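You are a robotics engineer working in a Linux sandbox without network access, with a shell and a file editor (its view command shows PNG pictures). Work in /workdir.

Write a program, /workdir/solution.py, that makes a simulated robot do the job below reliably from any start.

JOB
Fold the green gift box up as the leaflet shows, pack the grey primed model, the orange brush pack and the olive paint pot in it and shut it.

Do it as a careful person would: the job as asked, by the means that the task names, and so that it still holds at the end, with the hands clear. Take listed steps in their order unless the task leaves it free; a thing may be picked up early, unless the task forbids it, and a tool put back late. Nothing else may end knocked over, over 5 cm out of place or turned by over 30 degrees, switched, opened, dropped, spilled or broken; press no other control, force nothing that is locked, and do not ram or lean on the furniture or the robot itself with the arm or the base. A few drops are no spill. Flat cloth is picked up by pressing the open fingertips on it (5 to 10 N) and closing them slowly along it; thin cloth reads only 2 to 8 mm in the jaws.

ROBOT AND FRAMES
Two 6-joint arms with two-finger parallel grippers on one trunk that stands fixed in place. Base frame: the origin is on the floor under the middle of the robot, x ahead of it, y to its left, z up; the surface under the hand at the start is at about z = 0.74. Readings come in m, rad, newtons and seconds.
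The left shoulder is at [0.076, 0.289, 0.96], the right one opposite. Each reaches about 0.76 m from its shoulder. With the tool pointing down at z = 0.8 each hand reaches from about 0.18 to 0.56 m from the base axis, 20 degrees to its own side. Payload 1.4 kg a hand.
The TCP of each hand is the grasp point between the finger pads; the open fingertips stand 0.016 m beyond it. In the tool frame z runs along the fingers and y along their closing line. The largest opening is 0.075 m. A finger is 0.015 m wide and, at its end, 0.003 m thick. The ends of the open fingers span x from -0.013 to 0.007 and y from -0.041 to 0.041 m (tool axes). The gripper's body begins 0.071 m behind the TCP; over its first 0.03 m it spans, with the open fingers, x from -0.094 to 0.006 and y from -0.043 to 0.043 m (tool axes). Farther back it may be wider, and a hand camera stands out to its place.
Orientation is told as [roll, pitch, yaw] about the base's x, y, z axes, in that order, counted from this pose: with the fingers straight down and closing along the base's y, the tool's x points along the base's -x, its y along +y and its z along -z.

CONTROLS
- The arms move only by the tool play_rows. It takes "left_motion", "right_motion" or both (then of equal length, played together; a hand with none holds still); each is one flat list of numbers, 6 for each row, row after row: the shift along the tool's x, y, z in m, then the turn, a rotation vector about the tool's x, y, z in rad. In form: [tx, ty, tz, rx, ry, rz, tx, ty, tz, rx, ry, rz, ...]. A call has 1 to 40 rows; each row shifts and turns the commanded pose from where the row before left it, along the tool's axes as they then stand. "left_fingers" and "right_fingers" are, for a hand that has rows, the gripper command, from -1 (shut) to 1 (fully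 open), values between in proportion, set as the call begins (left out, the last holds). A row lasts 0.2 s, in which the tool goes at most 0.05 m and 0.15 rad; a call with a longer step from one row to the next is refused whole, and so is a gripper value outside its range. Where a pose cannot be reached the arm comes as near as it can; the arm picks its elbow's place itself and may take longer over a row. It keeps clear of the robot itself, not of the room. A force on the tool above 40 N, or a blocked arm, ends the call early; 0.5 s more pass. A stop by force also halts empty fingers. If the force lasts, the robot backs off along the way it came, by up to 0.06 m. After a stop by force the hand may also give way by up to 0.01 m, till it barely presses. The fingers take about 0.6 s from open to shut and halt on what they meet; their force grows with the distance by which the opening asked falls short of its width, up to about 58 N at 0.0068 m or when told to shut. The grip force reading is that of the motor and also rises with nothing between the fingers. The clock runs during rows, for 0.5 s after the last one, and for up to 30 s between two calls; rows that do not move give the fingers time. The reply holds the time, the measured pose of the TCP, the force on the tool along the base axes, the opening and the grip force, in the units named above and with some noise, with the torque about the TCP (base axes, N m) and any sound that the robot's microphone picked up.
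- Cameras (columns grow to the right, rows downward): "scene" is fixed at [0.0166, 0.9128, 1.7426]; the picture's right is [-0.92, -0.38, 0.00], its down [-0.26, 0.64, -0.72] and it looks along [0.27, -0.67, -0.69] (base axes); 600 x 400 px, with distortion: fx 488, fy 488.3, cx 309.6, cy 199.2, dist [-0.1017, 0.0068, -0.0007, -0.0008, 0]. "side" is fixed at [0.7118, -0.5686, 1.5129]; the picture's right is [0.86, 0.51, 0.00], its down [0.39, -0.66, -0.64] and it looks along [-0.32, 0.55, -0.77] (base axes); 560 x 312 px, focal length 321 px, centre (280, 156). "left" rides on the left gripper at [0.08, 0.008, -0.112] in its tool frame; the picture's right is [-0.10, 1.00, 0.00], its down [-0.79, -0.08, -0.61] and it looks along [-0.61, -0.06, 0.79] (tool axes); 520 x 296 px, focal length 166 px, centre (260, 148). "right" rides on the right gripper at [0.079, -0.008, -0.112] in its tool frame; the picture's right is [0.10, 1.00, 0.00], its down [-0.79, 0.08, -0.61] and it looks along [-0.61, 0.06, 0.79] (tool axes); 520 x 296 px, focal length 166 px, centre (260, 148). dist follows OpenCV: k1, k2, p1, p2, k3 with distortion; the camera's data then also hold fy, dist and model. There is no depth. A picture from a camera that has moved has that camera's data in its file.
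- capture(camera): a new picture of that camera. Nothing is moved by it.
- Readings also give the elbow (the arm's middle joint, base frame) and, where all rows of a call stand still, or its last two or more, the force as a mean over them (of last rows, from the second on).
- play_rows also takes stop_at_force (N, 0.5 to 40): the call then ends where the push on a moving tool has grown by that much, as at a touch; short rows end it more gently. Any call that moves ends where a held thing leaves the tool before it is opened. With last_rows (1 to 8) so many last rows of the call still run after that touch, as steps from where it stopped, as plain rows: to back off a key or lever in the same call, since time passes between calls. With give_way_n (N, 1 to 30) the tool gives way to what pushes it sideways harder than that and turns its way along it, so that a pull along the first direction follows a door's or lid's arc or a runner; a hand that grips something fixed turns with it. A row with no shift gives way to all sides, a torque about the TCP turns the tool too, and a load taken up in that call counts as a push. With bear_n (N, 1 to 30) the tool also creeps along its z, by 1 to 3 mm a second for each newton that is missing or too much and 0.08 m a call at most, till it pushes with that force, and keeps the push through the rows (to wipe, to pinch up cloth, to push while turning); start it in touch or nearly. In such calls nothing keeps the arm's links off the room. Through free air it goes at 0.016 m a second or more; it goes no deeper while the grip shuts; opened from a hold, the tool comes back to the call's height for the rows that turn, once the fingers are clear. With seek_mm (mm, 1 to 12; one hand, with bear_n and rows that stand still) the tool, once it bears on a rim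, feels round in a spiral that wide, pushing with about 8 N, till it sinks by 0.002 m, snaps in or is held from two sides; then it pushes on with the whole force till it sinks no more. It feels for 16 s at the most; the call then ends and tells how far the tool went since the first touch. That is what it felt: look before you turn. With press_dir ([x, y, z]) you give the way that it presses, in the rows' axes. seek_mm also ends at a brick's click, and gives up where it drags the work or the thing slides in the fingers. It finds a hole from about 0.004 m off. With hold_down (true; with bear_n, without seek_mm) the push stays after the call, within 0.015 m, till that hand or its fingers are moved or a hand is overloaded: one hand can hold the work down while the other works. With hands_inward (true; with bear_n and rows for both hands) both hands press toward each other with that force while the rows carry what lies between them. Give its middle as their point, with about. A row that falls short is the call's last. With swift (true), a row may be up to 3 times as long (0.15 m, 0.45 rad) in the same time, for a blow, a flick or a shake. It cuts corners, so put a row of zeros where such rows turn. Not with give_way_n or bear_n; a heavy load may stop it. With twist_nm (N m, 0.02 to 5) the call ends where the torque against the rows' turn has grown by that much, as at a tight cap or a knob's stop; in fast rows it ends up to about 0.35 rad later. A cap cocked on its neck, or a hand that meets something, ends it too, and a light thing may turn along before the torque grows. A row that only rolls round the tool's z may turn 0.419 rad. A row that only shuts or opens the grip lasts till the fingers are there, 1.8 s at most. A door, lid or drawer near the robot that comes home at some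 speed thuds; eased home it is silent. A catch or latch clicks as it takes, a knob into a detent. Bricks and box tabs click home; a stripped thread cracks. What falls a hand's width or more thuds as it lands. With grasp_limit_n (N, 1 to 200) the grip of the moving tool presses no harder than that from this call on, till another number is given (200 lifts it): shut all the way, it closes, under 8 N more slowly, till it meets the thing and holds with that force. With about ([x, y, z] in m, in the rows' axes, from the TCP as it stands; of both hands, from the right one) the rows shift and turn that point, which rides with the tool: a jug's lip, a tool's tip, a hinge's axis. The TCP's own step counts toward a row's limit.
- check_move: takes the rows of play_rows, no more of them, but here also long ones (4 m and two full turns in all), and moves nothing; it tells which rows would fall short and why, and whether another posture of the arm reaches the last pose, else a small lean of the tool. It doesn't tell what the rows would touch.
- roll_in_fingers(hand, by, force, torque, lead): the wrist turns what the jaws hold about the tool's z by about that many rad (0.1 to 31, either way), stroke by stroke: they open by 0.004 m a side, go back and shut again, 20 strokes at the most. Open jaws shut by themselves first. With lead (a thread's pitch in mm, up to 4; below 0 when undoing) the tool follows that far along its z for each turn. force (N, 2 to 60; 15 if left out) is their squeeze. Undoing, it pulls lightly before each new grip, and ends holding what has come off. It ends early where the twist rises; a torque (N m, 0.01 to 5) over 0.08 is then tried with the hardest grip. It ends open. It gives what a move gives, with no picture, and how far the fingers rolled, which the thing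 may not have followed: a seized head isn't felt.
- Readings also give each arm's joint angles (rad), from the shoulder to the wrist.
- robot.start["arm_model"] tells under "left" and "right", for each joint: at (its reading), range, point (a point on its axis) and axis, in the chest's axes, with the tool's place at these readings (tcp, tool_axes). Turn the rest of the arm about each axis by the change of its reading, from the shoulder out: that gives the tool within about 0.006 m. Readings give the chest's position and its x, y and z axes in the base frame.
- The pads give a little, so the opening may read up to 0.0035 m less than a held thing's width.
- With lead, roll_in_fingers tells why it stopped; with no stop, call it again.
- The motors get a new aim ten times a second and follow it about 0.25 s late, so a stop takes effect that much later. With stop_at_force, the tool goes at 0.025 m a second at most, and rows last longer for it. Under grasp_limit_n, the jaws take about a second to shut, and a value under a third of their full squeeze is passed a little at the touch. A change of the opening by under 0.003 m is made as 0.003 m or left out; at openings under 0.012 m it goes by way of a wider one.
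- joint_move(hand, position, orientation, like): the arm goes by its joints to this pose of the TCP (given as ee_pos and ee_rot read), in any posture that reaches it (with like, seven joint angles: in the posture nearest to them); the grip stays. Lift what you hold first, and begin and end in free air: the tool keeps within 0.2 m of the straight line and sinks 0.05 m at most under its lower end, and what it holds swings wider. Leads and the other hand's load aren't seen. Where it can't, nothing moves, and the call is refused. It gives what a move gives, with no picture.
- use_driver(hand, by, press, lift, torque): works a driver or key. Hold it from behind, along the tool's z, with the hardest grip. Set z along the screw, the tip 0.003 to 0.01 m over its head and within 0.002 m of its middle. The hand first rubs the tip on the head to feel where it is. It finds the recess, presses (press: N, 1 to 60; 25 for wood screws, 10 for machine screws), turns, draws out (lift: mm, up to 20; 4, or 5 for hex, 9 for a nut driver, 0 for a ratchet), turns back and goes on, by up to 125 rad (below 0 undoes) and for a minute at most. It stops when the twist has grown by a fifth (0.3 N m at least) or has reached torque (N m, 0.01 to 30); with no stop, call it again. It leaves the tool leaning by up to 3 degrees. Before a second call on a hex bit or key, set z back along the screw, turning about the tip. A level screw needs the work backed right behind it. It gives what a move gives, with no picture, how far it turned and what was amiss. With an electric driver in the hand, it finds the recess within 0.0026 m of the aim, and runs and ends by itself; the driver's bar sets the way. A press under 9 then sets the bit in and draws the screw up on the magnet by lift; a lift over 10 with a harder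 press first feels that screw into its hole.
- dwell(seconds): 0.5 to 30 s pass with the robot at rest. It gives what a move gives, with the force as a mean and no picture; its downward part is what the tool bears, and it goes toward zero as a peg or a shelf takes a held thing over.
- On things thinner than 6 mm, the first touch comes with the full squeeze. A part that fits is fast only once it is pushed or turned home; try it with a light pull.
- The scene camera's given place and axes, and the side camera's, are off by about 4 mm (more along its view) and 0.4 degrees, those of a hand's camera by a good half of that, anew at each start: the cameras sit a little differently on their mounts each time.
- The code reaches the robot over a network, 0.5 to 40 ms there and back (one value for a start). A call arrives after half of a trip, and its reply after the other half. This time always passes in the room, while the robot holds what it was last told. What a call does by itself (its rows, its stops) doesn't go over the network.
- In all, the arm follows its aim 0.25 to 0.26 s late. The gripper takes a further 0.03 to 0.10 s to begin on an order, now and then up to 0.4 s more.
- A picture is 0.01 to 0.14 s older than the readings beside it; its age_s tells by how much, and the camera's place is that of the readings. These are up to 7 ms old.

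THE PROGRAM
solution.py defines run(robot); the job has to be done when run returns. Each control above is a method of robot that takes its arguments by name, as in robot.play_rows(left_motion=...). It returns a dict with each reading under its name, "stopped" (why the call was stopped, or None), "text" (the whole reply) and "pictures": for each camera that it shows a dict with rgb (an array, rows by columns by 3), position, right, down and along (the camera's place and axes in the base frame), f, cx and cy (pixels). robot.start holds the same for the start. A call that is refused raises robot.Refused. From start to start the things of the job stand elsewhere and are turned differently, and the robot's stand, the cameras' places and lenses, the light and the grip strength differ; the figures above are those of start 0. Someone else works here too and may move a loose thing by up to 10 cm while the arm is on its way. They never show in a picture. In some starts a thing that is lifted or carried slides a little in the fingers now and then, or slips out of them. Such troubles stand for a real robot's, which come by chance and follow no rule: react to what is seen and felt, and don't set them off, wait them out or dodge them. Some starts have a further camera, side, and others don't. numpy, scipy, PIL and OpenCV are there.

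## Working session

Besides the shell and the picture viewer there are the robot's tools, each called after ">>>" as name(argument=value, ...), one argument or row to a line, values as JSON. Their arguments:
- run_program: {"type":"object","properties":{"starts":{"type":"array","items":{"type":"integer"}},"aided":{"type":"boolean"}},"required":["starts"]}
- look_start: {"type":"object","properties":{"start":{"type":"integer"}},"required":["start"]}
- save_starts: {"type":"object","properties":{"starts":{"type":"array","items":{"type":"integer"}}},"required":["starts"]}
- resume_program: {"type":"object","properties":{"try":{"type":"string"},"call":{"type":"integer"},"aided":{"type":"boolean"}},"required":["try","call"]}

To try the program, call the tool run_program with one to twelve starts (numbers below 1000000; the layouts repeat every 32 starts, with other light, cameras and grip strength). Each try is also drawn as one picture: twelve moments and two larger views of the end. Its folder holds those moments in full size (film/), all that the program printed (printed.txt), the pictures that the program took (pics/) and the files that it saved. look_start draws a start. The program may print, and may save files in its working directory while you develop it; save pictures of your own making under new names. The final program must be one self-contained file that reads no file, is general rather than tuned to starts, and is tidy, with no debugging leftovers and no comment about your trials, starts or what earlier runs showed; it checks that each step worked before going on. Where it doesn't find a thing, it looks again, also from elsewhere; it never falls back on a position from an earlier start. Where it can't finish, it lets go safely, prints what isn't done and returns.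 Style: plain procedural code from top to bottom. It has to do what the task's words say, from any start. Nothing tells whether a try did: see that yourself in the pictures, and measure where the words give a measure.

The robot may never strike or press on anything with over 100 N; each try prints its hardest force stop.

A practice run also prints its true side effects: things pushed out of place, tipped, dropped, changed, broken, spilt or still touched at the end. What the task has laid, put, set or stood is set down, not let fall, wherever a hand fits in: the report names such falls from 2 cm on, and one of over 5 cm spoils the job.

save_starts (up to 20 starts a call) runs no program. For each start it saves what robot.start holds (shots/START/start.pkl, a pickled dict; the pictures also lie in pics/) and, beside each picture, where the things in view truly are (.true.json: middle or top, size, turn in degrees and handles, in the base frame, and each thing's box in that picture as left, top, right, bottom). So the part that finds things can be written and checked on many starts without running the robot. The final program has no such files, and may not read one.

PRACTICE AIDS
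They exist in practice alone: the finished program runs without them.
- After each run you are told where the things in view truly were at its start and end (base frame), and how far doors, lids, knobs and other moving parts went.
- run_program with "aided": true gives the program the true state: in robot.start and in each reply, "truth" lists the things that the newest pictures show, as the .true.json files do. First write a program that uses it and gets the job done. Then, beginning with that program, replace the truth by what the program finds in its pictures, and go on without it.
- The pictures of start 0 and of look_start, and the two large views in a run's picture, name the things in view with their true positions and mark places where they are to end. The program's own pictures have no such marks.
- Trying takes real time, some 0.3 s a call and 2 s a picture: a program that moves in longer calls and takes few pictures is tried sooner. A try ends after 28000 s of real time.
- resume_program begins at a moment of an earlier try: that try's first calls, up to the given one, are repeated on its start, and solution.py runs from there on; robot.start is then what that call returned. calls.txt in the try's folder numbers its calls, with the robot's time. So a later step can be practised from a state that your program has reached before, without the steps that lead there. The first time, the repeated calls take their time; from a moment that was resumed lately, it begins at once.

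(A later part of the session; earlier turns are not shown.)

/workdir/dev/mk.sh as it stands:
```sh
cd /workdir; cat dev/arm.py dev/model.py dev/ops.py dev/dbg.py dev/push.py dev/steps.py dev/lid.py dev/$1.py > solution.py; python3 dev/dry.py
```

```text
truly, at the start (base frame, m): green gift box middle [0.514, 0.041, 0.741], turned 18.0 degrees; grey primed model middle [0.625, -0.25, 0.757], turned 164.0 degrees; green gift box inside top [0.513, 0.043, 0.743], turned 18.0 degrees; orange brush pack middle [0.468, -0.269, 0.75], turned -89.0 degrees; olive paint pot middle [0.54, -0.267, 0.756], turned -40.0 degrees; green gift box left back ear middle [0.372, 0.101, 0.741], turned to 0.0 degrees (shut 90.0, open 0.0); green gift box left lid wing middle [0.351, 0.199, 0.741], turned to 0.0 degrees (shut 90.0, open 0.0); green gift box left side middle [0.403, 0.005, 0.741], turned to 0.0 degrees (shut 90.0, open 0.0); green gift box back wall middle [0.482, 0.137, 0.741], turned to -0.0 degrees (shut 90.0, open 0.0); green gift box lid middle [0.452, 0.228, 0.741], turned to 0.0 degrees (shut 90.0, open 0.0); green gift box left front ear middle [0.435, -0.092, 0.741], turned to -0.0 degrees (shut 90.0, open 0.0); green gift box lid flap middle [0.424, 0.315, 0.741], turned to 0.0 degrees (shut 90.0, open 0.0); green gift box front wall middle [0.545, -0.055, 0.741], turned to -0.0 degrees (shut 90.0, open 0.0); green gift box right back ear middle [0.593, 0.173, 0.741], turned to 0.0 degrees (shut 90.0, open 0.0); green gift box right lid wing middle [0.552, 0.264, 0.741], turned to 0.0 degrees (shut 90.0, open 0.0); green gift box wall top middle [0.554, -0.082, 0.741], turned to -0.0 degrees (shut 90.0, open 0.0)
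truly, at the end (base frame, m): green gift box middle [0.435, 0.035, 0.742], turned -11.0 degrees; grey primed model middle [0.476, -0.415, 0.757], turned 153.0 degrees; green gift box inside top [0.435, 0.037, 0.743], turned -11.0 degrees; orange brush pack middle [0.468, -0.269, 0.75], turned -89.0 degrees; olive paint pot middle [0.54, -0.267, 0.756], turned -40.0 degrees; green gift box inner wall middle [0.409, -0.089, 0.803], turned to 9.4 degrees (shut 90.0, open 0.0); green gift box wall top middle [0.412, -0.075, 0.78], turned to 4.0 degrees (shut 90.0, open 0.0); green gift box left front ear middle [0.36, -0.025, 0.765], turned to 88.3 degrees (shut 90.0, open 0.0); green gift box front wall middle [0.416, -0.057, 0.759], turned to 46.3 degrees (shut 90.0, open 0.0); green gift box left back ear middle [0.388, 0.126, 0.765], turned to 75.8 degrees (shut 90.0, open 0.0); green gift box left side middle [0.346, 0.053, 0.766], turned to 91.5 degrees (shut 90.0, open 0.0); green gift box left lid wing middle [0.371, 0.253, 0.742], turned to 0.2 degrees (shut 90.0, open 0.0); green gift box right front ear middle [0.483, -0.054, 0.769], turned to 80.8 degrees (shut 90.0, open 0.0); green gift box lid middle [0.474, 0.229, 0.742], turned to -0.0 degrees (shut 90.0, open 0.0); green gift box back wall middle [0.455, 0.134, 0.742], turned to 0.0 degrees (shut 90.0, open 0.0); green gift box right side middle [0.527, 0.016, 0.766], turned to 83.5 degrees (shut 90.0, open 0.0)
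truly, parts that move: green gift box left back ear turns from 90 (shut) to 0 (open) degrees: 0 at the start, -76 to 149.4 on the way, 75.8 at the end; green gift box left lid wing turns from 90 (shut) to 0 (open) degrees: 0 at the start, 0 to 0.2 on the way, 0.2 at the end; green gift box left side turns from 90 (shut) to 0 (open) degrees: 0 at the start, 0 to 161.6 on the way, 91.5 at the end; green gift box back wall turns from 90 (shut) to 0 (open) degrees: -0 at the start, -2.6 to 1.6 on the way, 0 at the end; green gift box lid turns from 90 (shut) to 0 (open) degrees: 0 at the start, -0.1 to 2 on the way, -0 at the end; green gift box left front ear turns from 90 (shut) to 0 (open) degrees: -0 at the start, -75.6 to 129.2 on the way, 88.3 at the end; green gift box lid flap turns from 90 (shut) to 0 (open) degrees: 0 at the start, 0 to 0.1 on the way, 0.1 at the end; green gift box front wall turns from 90 (shut) to 0 (open) degrees: -0 at the start, -5.2 to 87.6 on the way, 46.3 at the end
gave up fold_front could not set the sides upright box 0.434 0.044 -10 off [-1.   8.8  1.2] NS=93 FS=84 NF=91 FF=82 NB=74 FB=86 FW=46 WT=3 IW=13(9)

start 4: the program ran to its end; ended at 120 s after 70 calls; force stops 0; side effects: none; picture: runs/110_start4/film.png
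truly, at the start (base frame, m): green gift box middle [0.422, 0.357, 0.741], turned 8.0 degrees; grey primed model middle [0.43, 0.028, 0.757], turned 180.0 degrees; green gift box inside top [0.422, 0.358, 0.743], turned 8.0 degrees; orange brush pack middle [0.55, 0.131, 0.75], turned -157.0 degrees; olive paint pot middle [0.358, -0.064, 0.756], turned 136.0 degrees; green gift box left side middle [0.307, 0.341, 0.741], turned to 0.0 degrees (shut 90.0, open 0.0); green gift box left front ear middle [0.32, 0.24, 0.741], turned to -0.0 degrees (shut 90.0, open 0.0); green gift box left back ear middle [0.293, 0.441, 0.741], turned to 0.0 degrees (shut 90.0, open 0.0); green gift box front wall middle [0.435, 0.256, 0.741], turned to -0.0 degrees (shut 90.0, open 0.0); green gift box wall top middle [0.439, 0.229, 0.741], turned to -0.0 degrees (shut 90.0, open 0.0); green gift box inner wall middle [0.443, 0.201, 0.741], turned to -0.0 degrees (shut 90.0, open 0.0); green gift box back wall middle [0.408, 0.457, 0.741], turned to -0.0 degrees (shut 90.0, open 0.0); green gift box left lid wing middle [0.29, 0.541, 0.741], turned to 0.0 degrees (shut 90.0, open 0.0); green gift box right side middle [0.537, 0.372, 0.741], turned to 0.0 degrees (shut 90.0, open 0.0); green gift box right front ear middle [0.55, 0.27, 0.741], turned to -0.0 degrees (shut 90.0, open 0.0); green gift box lid middle [0.396, 0.552, 0.741], turned to 0.0 degrees (shut 90.0, open 0.0)
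truly, at the end (base frame, m): green gift box middle [0.422, 0.357, 0.741], turned 8.0 degrees; grey primed model middle [0.43, 0.028, 0.757], turned 180.0 degrees; green gift box inside top [0.422, 0.358, 0.743], turned 8.0 degrees; orange brush pack middle [0.55, 0.131, 0.75], turned -157.0 degrees; olive paint pot middle [0.358, -0.064, 0.756], turned 136.0 degrees; green gift box left back ear middle [0.293, 0.441, 0.741], turned to 0.0 degrees (shut 90.0, open 0.0); green gift box left side middle [0.307, 0.341, 0.741], turned to 0.0 degrees (shut 90.0, open 0.0); green gift box left lid wing middle [0.29, 0.541, 0.741], turned to 0.0 degrees (shut 90.0, open 0.0); green gift box back wall middle [0.408, 0.457, 0.741], turned to -0.0 degrees (shut 90.0, open 0.0); blue box lid middle [0.486, -0.445, 0.757], turned -90.0 degrees; green gift box left front ear middle [0.32, 0.24, 0.741], turned to -0.0 degrees (shut 90.0, open 0.0); green gift box lid middle [0.396, 0.552, 0.741], turned to 0.0 degrees (shut 90.0, open 0.0); green gift box front wall middle [0.435, 0.256, 0.741], turned to -0.0 degrees (shut 90.0, open 0.0); green gift box wall top middle [0.439, 0.229, 0.741], turned to -0.0 degrees (shut 90.0, open 0.0); green gift box lid flap middle [0.383, 0.643, 0.741], turned to 0.0 degrees (shut 90.0, open 0.0); green gift box right back ear middle [0.523, 0.472, 0.741], turned to 0.0 degrees (shut 90.0, open 0.0)
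truly, parts that move: green gift box left side turns from 90 (shut) to 0 (open) degrees: 0 at the start, 0 to 0 on the way, 0 at the end; green gift box left front ear turns from 90 (shut) to 0 (open) degrees: -0 at the start, -0 to -0 on the way, -0 at the end; green gift box left back ear turns from 90 (shut) to 0 (open) degrees: 0 at the start, 0 to 0 on the way, 0 at the end; green gift box front wall turns from 90 (shut) to 0 (open) degrees: -0 at the start, -0 to -0 on the way, -0 at the end; green gift box wall top turns from 90 (shut) to 0 (open) degrees: -0 at the start, -0 to -0 on the way, -0 at the end; green gift box inner wall turns from 90 (shut) to 0 (open) degrees: -0 at the start, -0 to -0 on the way, -0 at the end; green gift box back wall turns from 90 (shut) to 0 (open) degrees: -0 at the start, -0 to -0 on the way, -0 at the end; green gift box left lid wing turns from 90 (shut) to 0 (open) degrees: 0 at the start, 0 to 0 on the way, 0 at the end
gave up get_ready the paint pot was not found box 0.407 0.356 8 off [-14.7  -0.9   0.3]

start 5: the program ran to its end; ended at 1076 s after 480 calls; force stops 0; side effects: none; picture: runs/110_start5/film.png
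truly, at the start (base frame, m): green gift box middle [0.513, 0.112, 0.741], turned 11.0 degrees; grey primed model middle [0.557, -0.183, 0.757], turned 149.0 degrees; green gift box inside top [0.513, 0.113, 0.743], turned 11.0 degrees; orange brush pack middle [0.39, -0.261, 0.75], turned 174.0 degrees; olive paint pot middle [0.437, -0.161, 0.756], turned -77.0 degrees; green gift box left back ear middle [0.38, 0.188, 0.741], turned to 0.0 degrees (shut 90.0, open 0.0); green gift box left side middle [0.399, 0.089, 0.741], turned to 0.0 degrees (shut 90.0, open 0.0); green gift box left lid wing middle [0.371, 0.288, 0.741], turned to 0.0 degrees (shut 90.0, open 0.0); green gift box left front ear middle [0.419, -0.011, 0.741], turned to -0.0 degrees (shut 90.0, open 0.0); green gift box back wall middle [0.494, 0.211, 0.741], turned to -0.0 degrees (shut 90.0, open 0.0); green gift box lid middle [0.475, 0.305, 0.741], turned to 0.0 degrees (shut 90.0, open 0.0); green gift box front wall middle [0.533, 0.012, 0.741], turned to -0.0 degrees (shut 90.0, open 0.0); green gift box wall top middle [0.538, -0.015, 0.741], turned to -0.0 degrees (shut 90.0, open 0.0); green gift box inner wall middle [0.543, -0.042, 0.741], turned to -0.0 degrees (shut 90.0, open 0.0); green gift box lid flap middle [0.457, 0.395, 0.741], turned to 0.0 degrees (shut 90.0, open 0.0); green gift box right back ear middle [0.607, 0.233, 0.741], turned to 0.0 degrees (shut 90.0, open 0.0)
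truly, at the end (base frame, m): green gift box middle [0.402, 0.07, 0.741], turned -8.0 degrees; grey primed model middle [0.494, -0.32, 0.757], turned 153.0 degrees; green gift box inside top [0.402, 0.072, 0.743], turned -8.0 degrees; orange brush pack middle [0.39, -0.261, 0.75], turned 174.0 degrees; olive paint pot middle [0.341, -0.34, 0.756], turned -79.0 degrees; green gift box lid flap middle [0.435, 0.311, 0.874], turned to -0.0 degrees (shut 90.0, open 0.0); green gift box left lid wing middle [0.321, 0.257, 0.819], turned to 0.1 degrees (shut 90.0, open 0.0); green gift box lid middle [0.425, 0.24, 0.817], turned to -0.1 degrees (shut 90.0, open 0.0); green gift box inner wall middle [0.385, -0.048, 0.787], turned to 44.4 degrees (shut 90.0, open 0.0); green gift box left front ear middle [0.328, 0.001, 0.767], turned to 78.7 degrees (shut 90.0, open 0.0); green gift box wall top middle [0.384, -0.053, 0.76], turned to 42.3 degrees (shut 90.0, open 0.0); green gift box left back ear middle [0.348, 0.152, 0.767], turned to 89.0 degrees (shut 90.0, open 0.0); green gift box left side middle [0.31, 0.083, 0.766], turned to 87.8 degrees (shut 90.0, open 0.0); green gift box front wall middle [0.388, -0.029, 0.749], turned to 18.8 degrees (shut 90.0, open 0.0); green gift box back wall middle [0.415, 0.165, 0.757], turned to 38.6 degrees (shut 90.0, open 0.0); green gift box right front ear middle [0.454, -0.018, 0.767], turned to 76.8 degrees (shut 90.0, open 0.0)
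truly, parts that move: green gift box left back ear turns from 90 (shut) to 0 (open) degrees: 0 at the start, -71 to 149.4 on the way, 89 at the end; green gift box left side turns from 90 (shut) to 0 (open) degrees: 0 at the start, 0 to 160.1 on the way, 87.8 at the end; green gift box left lid wing turns from 90 (shut) to 0 (open) degrees: 0 at the start, 0 to 0.1 on the way, 0.1 at the end; green gift box left front ear turns from 90 (shut) to 0 (open) degrees: -0 at the start, -70.6 to 132.3 on the way, 78.7 at the end; green gift box back wall turns from 90 (shut) to 0 (open) degrees: -0 at the start, -5.5 to 83.7 on the way, 38.6 at the end; green gift box lid turns from 90 (shut) to 0 (open) degrees: 0 at the start, -0.4 to 10.6 on the way, -0.1 at the end; green gift box front wall turns from 90 (shut) to 0 (open) degrees: -0 at the start, -3.3 to 89.9 on the way, 18.8 at the end; green gift box wall top turns from 90 (shut) to 0 (open) degrees: -0 at the start, -1 to 90.3 on the way, 42.3 at the end
gave up fold_lid could not fold the wings in box 0.401 0.076 -7 off [-0.8  5.8  1.4] NB=87 FB=87 FW=90(19) WT=90(42) IW=90(44) BW=38 LID=1 FL=1

start 6: the program ran to its end; ended at 1398 s after 642 calls; force stops 0; side effects: none; picture: runs/110_start6/film.png
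truly, at the start (base frame, m): green gift box middle [0.389, 0.116, 0.741], turned -35.0 degrees; grey primed model middle [0.589, -0.11, 0.757], turned 60.0 degrees; green gift box inside top [0.39, 0.117, 0.743], turned -35.0 degrees; orange brush pack middle [0.311, -0.156, 0.75], turned -1.0 degrees; olive paint pot middle [0.353, -0.246, 0.756], turned -167.0 degrees; green gift box front wall middle [0.331, 0.032, 0.741], turned to -0.0 degrees (shut 90.0, open 0.0); green gift box left front ear middle [0.235, 0.097, 0.741], turned to -0.0 degrees (shut 90.0, open 0.0); green gift box left side middle [0.293, 0.182, 0.741], turned to 0.0 degrees (shut 90.0, open 0.0); green gift box wall top middle [0.315, 0.009, 0.741], turned to -0.0 degrees (shut 90.0, open 0.0); green gift box inner wall middle [0.3, -0.013, 0.741], turned to 0.0 degrees (shut 90.0, open 0.0); green gift box back wall middle [0.446, 0.199, 0.741], turned to -0.0 degrees (shut 90.0, open 0.0); green gift box left back ear middle [0.351, 0.264, 0.741], turned to 0.0 degrees (shut 90.0, open 0.0); green gift box right front ear middle [0.426, -0.035, 0.741], turned to -0.0 degrees (shut 90.0, open 0.0); green gift box right side middle [0.484, 0.049, 0.741], turned to 0.0 degrees (shut 90.0, open 0.0); green gift box right back ear middle [0.541, 0.132, 0.741], turned to 0.0 degrees (shut 90.0, open 0.0); green gift box lid middle [0.501, 0.278, 0.741], turned to 0.0 degrees (shut 90.0, open 0.0)
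truly, at the end (base frame, m): green gift box middle [0.417, 0.049, 0.741], turned 19.0 degrees; grey primed model middle [0.409, 0.08, 0.76], turned 109.0 degrees; green gift box inside top [0.417, 0.051, 0.743], turned 19.0 degrees; orange brush pack middle [0.408, 0.016, 0.753], turned 18.0 degrees; olive paint pot middle [0.482, 0.045, 0.759], turned -150.0 degrees; blue box lid middle [0.436, -0.595, 0.757], turned -90.0 degrees; green gift box back wall middle [0.392, 0.123, 0.766], turned to 87.6 degrees (shut 90.0, open 0.0); green gift box left back ear middle [0.333, 0.098, 0.765], turned to 89.5 degrees (shut 90.0, open 0.0); green gift box right back ear middle [0.454, 0.139, 0.766], turned to 89.4 degrees (shut 90.0, open 0.0); green gift box lid middle [0.415, 0.056, 0.788], turned to 94.7 degrees (shut 90.0, open 0.0)
truly, parts that move: green gift box front wall turns from 90 (shut) to 0 (open) degrees: -0 at the start, -2.9 to 90.5 on the way, 89.7 at the end; green gift box left front ear turns from 90 (shut) to 0 (open) degrees: -0 at the start, -74.5 to 129.6 on the way, 89.6 at the end; green gift box left side turns from 90 (shut) to 0 (open) degrees: 0 at the start, 0 to 161.3 on the way, 91 at the end; green gift box wall top turns from 90 (shut) to 0 (open) degrees: -0 at the start, -0.9 to 89.1 on the way, 74.3 at the end; green gift box inner wall turns from 90 (shut) to 0 (open) degrees: 0 at the start, -3.1 to 109.8 on the way, 104.5 at the end; green gift box back wall turns from 90 (shut) to 0 (open) degrees: -0 at the start, -2 to 90.5 on the way, 87.6 at the end; green gift box left back ear turns from 90 (shut) to 0 (open) degrees: 0 at the start, -74.9 to 149 on the way, 89.5 at the end; green gift box right front ear turns from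 90 (shut) to 0 (open) degrees: -0 at the start, -27 to 129.9 on the way, 89.6 at the end
done shut_box 642 box 0.418 0.040 18 off [ 1.3 -8.7 -1.1] NB=92 FB=86(89) WT=90(74) IW=90(104) BW=88 LID=92(95) NW=90 FWi=91 FL=88(85)

start 7: the program ran to its end; ended at 630 s after 283 calls; force stops 0; side effects: none; picture: runs/110_start7/film.png
truly, at the start (base frame, m): green gift box middle [0.38, 0.164, 0.741], turned 3.0 degrees; grey primed model middle [0.405, -0.061, 0.757], turned 140.0 degrees; green gift box inside top [0.38, 0.166, 0.743], turned 3.0 degrees; orange brush pack middle [0.253, -0.059, 0.75], turned 142.0 degrees; olive paint pot middle [0.504, -0.087, 0.756], turned 144.0 degrees; green gift box left side middle [0.264, 0.158, 0.741], turned to 0.0 degrees (shut 90.0, open 0.0); green gift box left back ear middle [0.259, 0.259, 0.741], turned to 0.0 degrees (shut 90.0, open 0.0); green gift box inner wall middle [0.388, 0.008, 0.741], turned to 0.0 degrees (shut 90.0, open 0.0); green gift box left front ear middle [0.269, 0.056, 0.741], turned to -0.0 degrees (shut 90.0, open 0.0); green gift box back wall middle [0.375, 0.265, 0.741], turned to -0.0 degrees (shut 90.0, open 0.0); green gift box wall top middle [0.387, 0.035, 0.741], turned to -0.0 degrees (shut 90.0, open 0.0); green gift box front wall middle [0.385, 0.063, 0.741], turned to -0.0 degrees (shut 90.0, open 0.0); green gift box left lid wing middle [0.264, 0.359, 0.741], turned to 0.0 degrees (shut 90.0, open 0.0); green gift box lid middle [0.37, 0.361, 0.741], turned to 0.0 degrees (shut 90.0, open 0.0); green gift box right side middle [0.496, 0.17, 0.741], turned to 0.0 degrees (shut 90.0, open 0.0); green gift box right back ear middle [0.491, 0.271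, 0.741], turned to 0.0 degrees (shut 90.0, open 0.0)
truly, at the end (base frame, m): green gift box middle [0.245, 0.063, 0.742], turned 30.0 degrees; grey primed model middle [0.426, -0.256, 0.757], turned 122.0 degrees; green gift box inside top [0.244, 0.064, 0.743], turned 30.0 degrees; orange brush pack middle [0.294, -0.278, 0.75], turned 123.0 degrees; olive paint pot middle [0.526, -0.261, 0.756], turned 143.0 degrees; green gift box right back ear middle [0.28, 0.199, 0.765], turned to -0.6 degrees (shut 90.0, open 0.0); green gift box right lid wing middle [0.237, 0.289, 0.742], turned to 0.3 degrees (shut 90.0, open 0.0); green gift box left side middle [0.156, 0.012, 0.764], turned to 64.4 degrees (shut 90.0, open 0.0); green gift box lid middle [0.147, 0.234, 0.742], turned to -0.0 degrees (shut 90.0, open 0.0); green gift box left front ear middle [0.207, -0.077, 0.764], turned to 0.1 degrees (shut 90.0, open 0.0); green gift box back wall middle [0.194, 0.151, 0.742], turned to 0.0 degrees (shut 90.0, open 0.0); green gift box lid flap middle [0.102, 0.314, 0.741], turned to -0.0 degrees (shut 90.0, open 0.0); green gift box front wall middle [0.295, -0.025, 0.742], turned to 0.0 degrees (shut 90.0, open 0.0); green gift box wall top middle [0.308, -0.049, 0.742], turned to 0.1 degrees (shut 90.0, open 0.0); green gift box right side middle [0.329, 0.111, 0.765], turned to 76.0 degrees (shut 90.0, open 0.0); green gift box left back ear middle [0.106, 0.1, 0.764], turned to -0.0 degrees (shut 90.0, open 0.0)
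truly, parts that move: green gift box left side turns from 90 (shut) to 0 (open) degrees: 0 at the start, 0 to 121.4 on the way, 64.4 at the end; green gift box left back ear turns from 90 (shut) to 0 (open) degrees: 0 at the start, 0 to 0 on the way, -0 at the end; green gift box inner wall turns from 90 (shut) to 0 (open) degrees: 0 at the start, -0.2 to 0 on the way, -0.1 at the end; green gift box left front ear turns from 90 (shut) to 0 (open) degrees: -0 at the start, -0 to 0.1 on the way, 0.1 at the end; green gift box back wall turns from 90 (shut) to 0 (open) degrees: -0 at the start, -0.3 to 0.3 on the way, 0 at the end; green gift box wall top turns from 90 (shut) to 0 (open) degrees: -0 at the start, -0.2 to 0.1 on the way, 0.1 at the end; green gift box front wall turns from 90 (shut) to 0 (open) degrees: -0 at the start, -0 to 0.8 on the way, 0 at the end; green gift box left lid wing turns from 90 (shut) to 0 (open) degrees: 0 at the start, 0 to 1.4 on the way, 1.3 at the end
gave up fold_sides could not crease the sides box 0.230 0.058 27 off [-15.3  -4.8  -3.2] NS=61(64) FS=77 FF=-3(-1) FB=1

start 8: the program ran to its end; ended at 428 s after 214 calls; force stops 0; side effects: none; picture: runs/110_start8/film.png
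truly, at the start (base frame, m): green gift box middle [0.514, 0.098, 0.741], turned 15.0 degrees; grey primed model middle [0.717, -0.205, 0.757], turned -115.0 degrees; green gift box inside top [0.514, 0.099, 0.743], turned 15.0 degrees; orange brush pack middle [0.448, -0.133, 0.75], turned 1.0 degrees; olive paint pot middle [0.573, -0.126, 0.756], turned -100.0 degrees; green gift box left side middle [0.402, 0.067, 0.741], turned to 0.0 degrees (shut 90.0, open 0.0); green gift box left back ear middle [0.376, 0.164, 0.741], turned to 0.0 degrees (shut 90.0, open 0.0); green gift box left front ear middle [0.429, -0.032, 0.741], turned to -0.0 degrees (shut 90.0, open 0.0); green gift box left lid wing middle [0.359, 0.263, 0.741], turned to 0.0 degrees (shut 90.0, open 0.0); green gift box back wall middle [0.487, 0.195, 0.741], turned to -0.0 degrees (shut 90.0, open 0.0); blue box lid middle [0.536, -0.595, 0.757], turned -90.0 degrees; green gift box front wall middle [0.541, 0.0, 0.741], turned to -0.0 degrees (shut 90.0, open 0.0); green gift box lid middle [0.462, 0.288, 0.741], turned to 0.0 degrees (shut 90.0, open 0.0); green gift box wall top middle [0.548, -0.027, 0.741], turned to -0.0 degrees (shut 90.0, open 0.0); green gift box inner wall middle [0.555, -0.053, 0.741], turned to 0.0 degrees (shut 90.0, open 0.0); green gift box right side middle [0.626, 0.128, 0.741], turned to 0.0 degrees (shut 90.0, open 0.0)
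truly, at the end (base frame, m): green gift box middle [0.463, 0.091, 0.742], turned 32.0 degrees; grey primed model middle [0.495, -0.264, 0.757], turned -122.0 degrees; green gift box inside top [0.462, 0.092, 0.743], turned 32.0 degrees; orange brush pack middle [0.446, -0.356, 0.75], turned 0.0 degrees; olive paint pot middle [0.465, -0.433, 0.756], turned -98.0 degrees; green gift box left side middle [0.366, 0.03, 0.75], turned to 20.3 degrees (shut 90.0, open 0.0); green gift box lid middle [0.359, 0.258, 0.742], turned to -0.1 degrees (shut 90.0, open 0.0); green gift box left front ear middle [0.42, -0.056, 0.75], turned to 0.0 degrees (shut 90.0, open 0.0); green gift box lid flap middle [0.31, 0.336, 0.742], turned to 0.1 degrees (shut 90.0, open 0.0); green gift box left back ear middle [0.313, 0.116, 0.75], turned to 0.5 degrees (shut 90.0, open 0.0); green gift box right lid wing middle [0.447, 0.317, 0.742], turned to 0.1 degrees (shut 90.0, open 0.0); green gift box back wall middle [0.41, 0.177, 0.742], turned to 0.1 degrees (shut 90.0, open 0.0); green gift box left lid wing middle [0.268, 0.205, 0.742], turned to 0.0 degrees (shut 90.0, open 0.0); green gift box front wall middle [0.517, 0.005, 0.742], turned to 1.0 degrees (shut 90.0, open 0.0); green gift box right back ear middle [0.508, 0.238, 0.742], turned to -0.0 degrees (shut 90.0, open 0.0); green gift box wall top middle [0.532, -0.019, 0.742], turned to 0.0 degrees (shut 90.0, open 0.0)
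truly, parts that move: green gift box left side turns from 90 (shut) to 0 (open) degrees: 0 at the start, 0 to 56.7 on the way, 20.3 at the end; green gift box left back ear turns from 90 (shut) to 0 (open) degrees: 0 at the start, 0 to 0.6 on the way, 0.5 at the end; green gift box left front ear turns from 90 (shut) to 0 (open) degrees: -0 at the start, -0 to -0 on the way, 0 at the end; green gift box left lid wing turns from 90 (shut) to 0 (open) degrees: 0 at the start, 0 to 0 on the way, 0 at the end; green gift box back wall turns from 90 (shut) to 0 (open) degrees: -0 at the start, -0.8 to 0.1 on the way, 0.1 at the end; green gift box front wall turns from 90 (shut) to 0 (open) degrees: -0 at the start, -0 to 1.1 on the way, 1 at the end; green gift box lid turns from 90 (shut) to 0 (open) degrees: 0 at the start, -0.2 to 0 on the way, -0.1 at the end; green gift box wall top turns from 90 (shut) to 0 (open) degrees: -0 at the start, -0 to 0.1 on the way, 0 at the end
gave up fold_sides could not raise the far side box 0.467 0.087 31 off [ 4.3 -4.3 -0.6] NS=21 FS=1

start 9: the program ran to its end; ended at 835 s after 375 calls; force stops 0; side effects: none; picture: runs/110_start9/film.png
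truly, at the start (base frame, m): green gift box middle [0.431, 0.228, 0.741], turned 12.0 degrees; grey primed model middle [0.388, -0.024, 0.757], turned -131.0 degrees; green gift box inside top [0.43, 0.23, 0.743], turned 12.0 degrees; orange brush pack middle [0.456, -0.162, 0.75], turned 36.0 degrees; olive paint pot middle [0.283, 0.035, 0.756], turned 63.0 degrees; green gift box left side middle [0.317, 0.205, 0.741], turned to 0.0 degrees (shut 90.0, open 0.0); green gift box left front ear middle [0.338, 0.104, 0.741], turned to -0.0 degrees (shut 90.0, open 0.0); green gift box front wall middle [0.451, 0.129, 0.741], turned to -0.0 degrees (shut 90.0, open 0.0); green gift box wall top middle [0.457, 0.102, 0.741], turned to -0.0 degrees (shut 90.0, open 0.0); green gift box left back ear middle [0.296, 0.303, 0.741], turned to 0.0 degrees (shut 90.0, open 0.0); green gift box inner wall middle [0.463, 0.075, 0.741], turned to -0.0 degrees (shut 90.0, open 0.0); green gift box back wall middle [0.41, 0.328, 0.741], turned to -0.0 degrees (shut 90.0, open 0.0); green gift box right side middle [0.544, 0.252, 0.741], turned to 0.0 degrees (shut 90.0, open 0.0); green gift box right front ear middle [0.565, 0.152, 0.741], turned to -0.0 degrees (shut 90.0, open 0.0); blue box lid middle [0.436, -0.445, 0.757], turned -90.0 degrees; green gift box left lid wing middle [0.286, 0.403, 0.741], turned to 0.0 degrees (shut 90.0, open 0.0)
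truly, at the end (base frame, m): green gift box middle [0.393, 0.051, 0.742], turned -3.0 degrees; grey primed model middle [0.381, -0.268, 0.757], turned -91.0 degrees; green gift box inside top [0.393, 0.053, 0.743], turned -3.0 degrees; orange brush pack middle [0.532, -0.268, 0.75], turned 29.0 degrees; olive paint pot middle [0.29, -0.322, 0.756], turned 64.0 degrees; green gift box inner wall middle [0.386, -0.079, 0.8], turned to 11.6 degrees (shut 90.0, open 0.0); green gift box left front ear middle [0.32, -0.024, 0.771], turned to 77.2 degrees (shut 90.0, open 0.0); green gift box wall top middle [0.387, -0.064, 0.776], turned to 7.5 degrees (shut 90.0, open 0.0); green gift box left side middle [0.297, 0.057, 0.766], turned to 78.7 degrees (shut 90.0, open 0.0); green gift box front wall middle [0.388, -0.044, 0.758], turned to 41.0 degrees (shut 90.0, open 0.0); green gift box left back ear middle [0.327, 0.135, 0.771], turned to 75.4 degrees (shut 90.0, open 0.0); green gift box left lid wing middle [0.299, 0.257, 0.742], turned to 1.1 degrees (shut 90.0, open 0.0); green gift box lid middle [0.404, 0.248, 0.742], turned to -0.1 degrees (shut 90.0, open 0.0); green gift box right front ear middle [0.457, -0.033, 0.771], turned to 75.8 degrees (shut 90.0, open 0.0); green gift box back wall middle [0.399, 0.152, 0.742], turned to 0.1 degrees (shut 90.0, open 0.0); green gift box lid flap middle [0.409, 0.34, 0.742], turned to 0.3 degrees (shut 90.0, open 0.0)
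truly, parts that move: green gift box left side turns from 90 (shut) to 0 (open) degrees: 0 at the start, 0 to 161.5 on the way, 78.7 at the end; green gift box left front ear turns from 90 (shut) to 0 (open) degrees: -0 at the start, -75.4 to 129.9 on the way, 77.2 at the end; green gift box front wall turns from 90 (shut) to 0 (open) degrees: -0 at the start, -1.8 to 79.7 on the way, 41 at the end; green gift box wall top turns from 90 (shut) to 0 (open) degrees: -0 at the start, -0.2 to 20.9 on the way, 7.5 at the end; green gift box left back ear turns from 90 (shut) to 0 (open) degrees: 0 at the start, -75.8 to 148.4 on the way, 75.4 at the end; green gift box inner wall turns from 90 (shut) to 0 (open) degrees: -0 at the start, -0 to 27.1 on the way, 11.6 at the end; green gift box back wall turns from 90 (shut) to 0 (open) degrees: -0 at the start, -1.9 to 13.2 on the way, 0.1 at the end; green gift box right side turns from 90 (shut) to 0 (open) degrees: 0 at the start, 0 to 141.1 on the way, 78.3 at the end
gave up fold_front could not raise the front wall box 0.390 0.060 -1 off [-3.1  8.5  1.6] NS=81 FS=77 NF=78 FF=76 NB=74 FB=84 FW=42 WT=7 IW=10
```

```bash
cd /workdir; wc -l src/*.py dev/*.py; cat mk.sh; cat tmp/lg.sh; ls runs | tail -15
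```

```text
   230 src/a_arm.py
    80 src/b_card.py
   228 src/c_eyes.py
   148 src/d_plan.py
   183 src/e_move.py
   147 src/f_jobs.py
   138 src/g_survey.py
   107 src/h_look.py
   179 src/i_items.py
   137 src/j_box.py
   247 src/k_fold.py
    93 src/l_main.py
   254 dev/arm.py
    60 dev/base.py
   185 dev/cal.py
    46 dev/dbg.py
    21 dev/dry.py
    17 dev/e1.py
    21 dev/e10.py
    30 dev/e11.py
    26 dev/e12.py
    14 dev/e13.py
    10 dev/e14.py
    31 dev/e15.py
    17 dev/e16.py
    24 dev/e17.py
    25 dev/e18.py
    17 dev/e19.py
    23 dev/e2.py
     8 dev/e20.py
    12 dev/e21.py
    22 dev/e22.py
    19 dev/e23.py
    13 dev/e24.py
    31 dev/e25.py
    12 dev/e26.py
    21 dev/e27.py
    16 dev/e28.py
    12 dev/e29.py
     2 dev/e3.py
     3 dev/e30.py
    15 dev/e31.py
    13 dev/e32.py
    19 dev/e33.py
    15 dev/e34.py
     5 dev/e35.py
    15 dev/e36.py
    18 dev/e37.py
     7 dev/e38.py
    17 dev/e4.py
    24 dev/e5.py
    23 dev/e6.py
    12 dev/e7.py
    13 dev/e8.py
    26 dev/e9.py
     2 dev/kin.py
   130 dev/lid.py
    53 dev/model.py
    15 dev/mont.py
   180 dev/ops.py
   119 dev/push.py
     1 dev/r1.py
    14 dev/r2.py
    95 dev/shim.py
   106 dev/steps.py
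    13 dev/t.py
    51 dev/vis.py
  3910 total
cd /workdir; python3 - "$@" <<'P'
import glob,sys
s='\n\n'.join(open(f).read() for f in sorted(glob.glob('src/*.py')))
if len(sys.argv)>1: s+=open('dev/shim.py').read()+open(f'dev/{sys.argv[1]}.py').read()
open('solution.py','w').write(s); compile(s,'solution.py','exec')
P
# compact trace of the newest run
d=$(ls -d /workdir/runs/${1:-*}* | tail -1); grep -v 'stops so far' $d/log.txt | tail -${2:-14} | sed -E 's/ NW[0-9]+ FWi[0-9]+ NB[0-9]+ FB[0-9]+//; s/ box 0\.[0-9]+ (0\.[0-9]+) 0\.7[0-9]+ [0-9]+/ \1/; s/\[ *-?[0-9]+ +/[/g; s/f\[ *-?[0-9.]+ +/f[/g; s/  +/ /g' | cut -c1-150
105_start11
106_start11
107_start11
108_start11
109_start11
110_start0
110_start1
110_start2
110_start3
110_start4
110_start5
110_start6
110_start7
110_start8
110_start9
```

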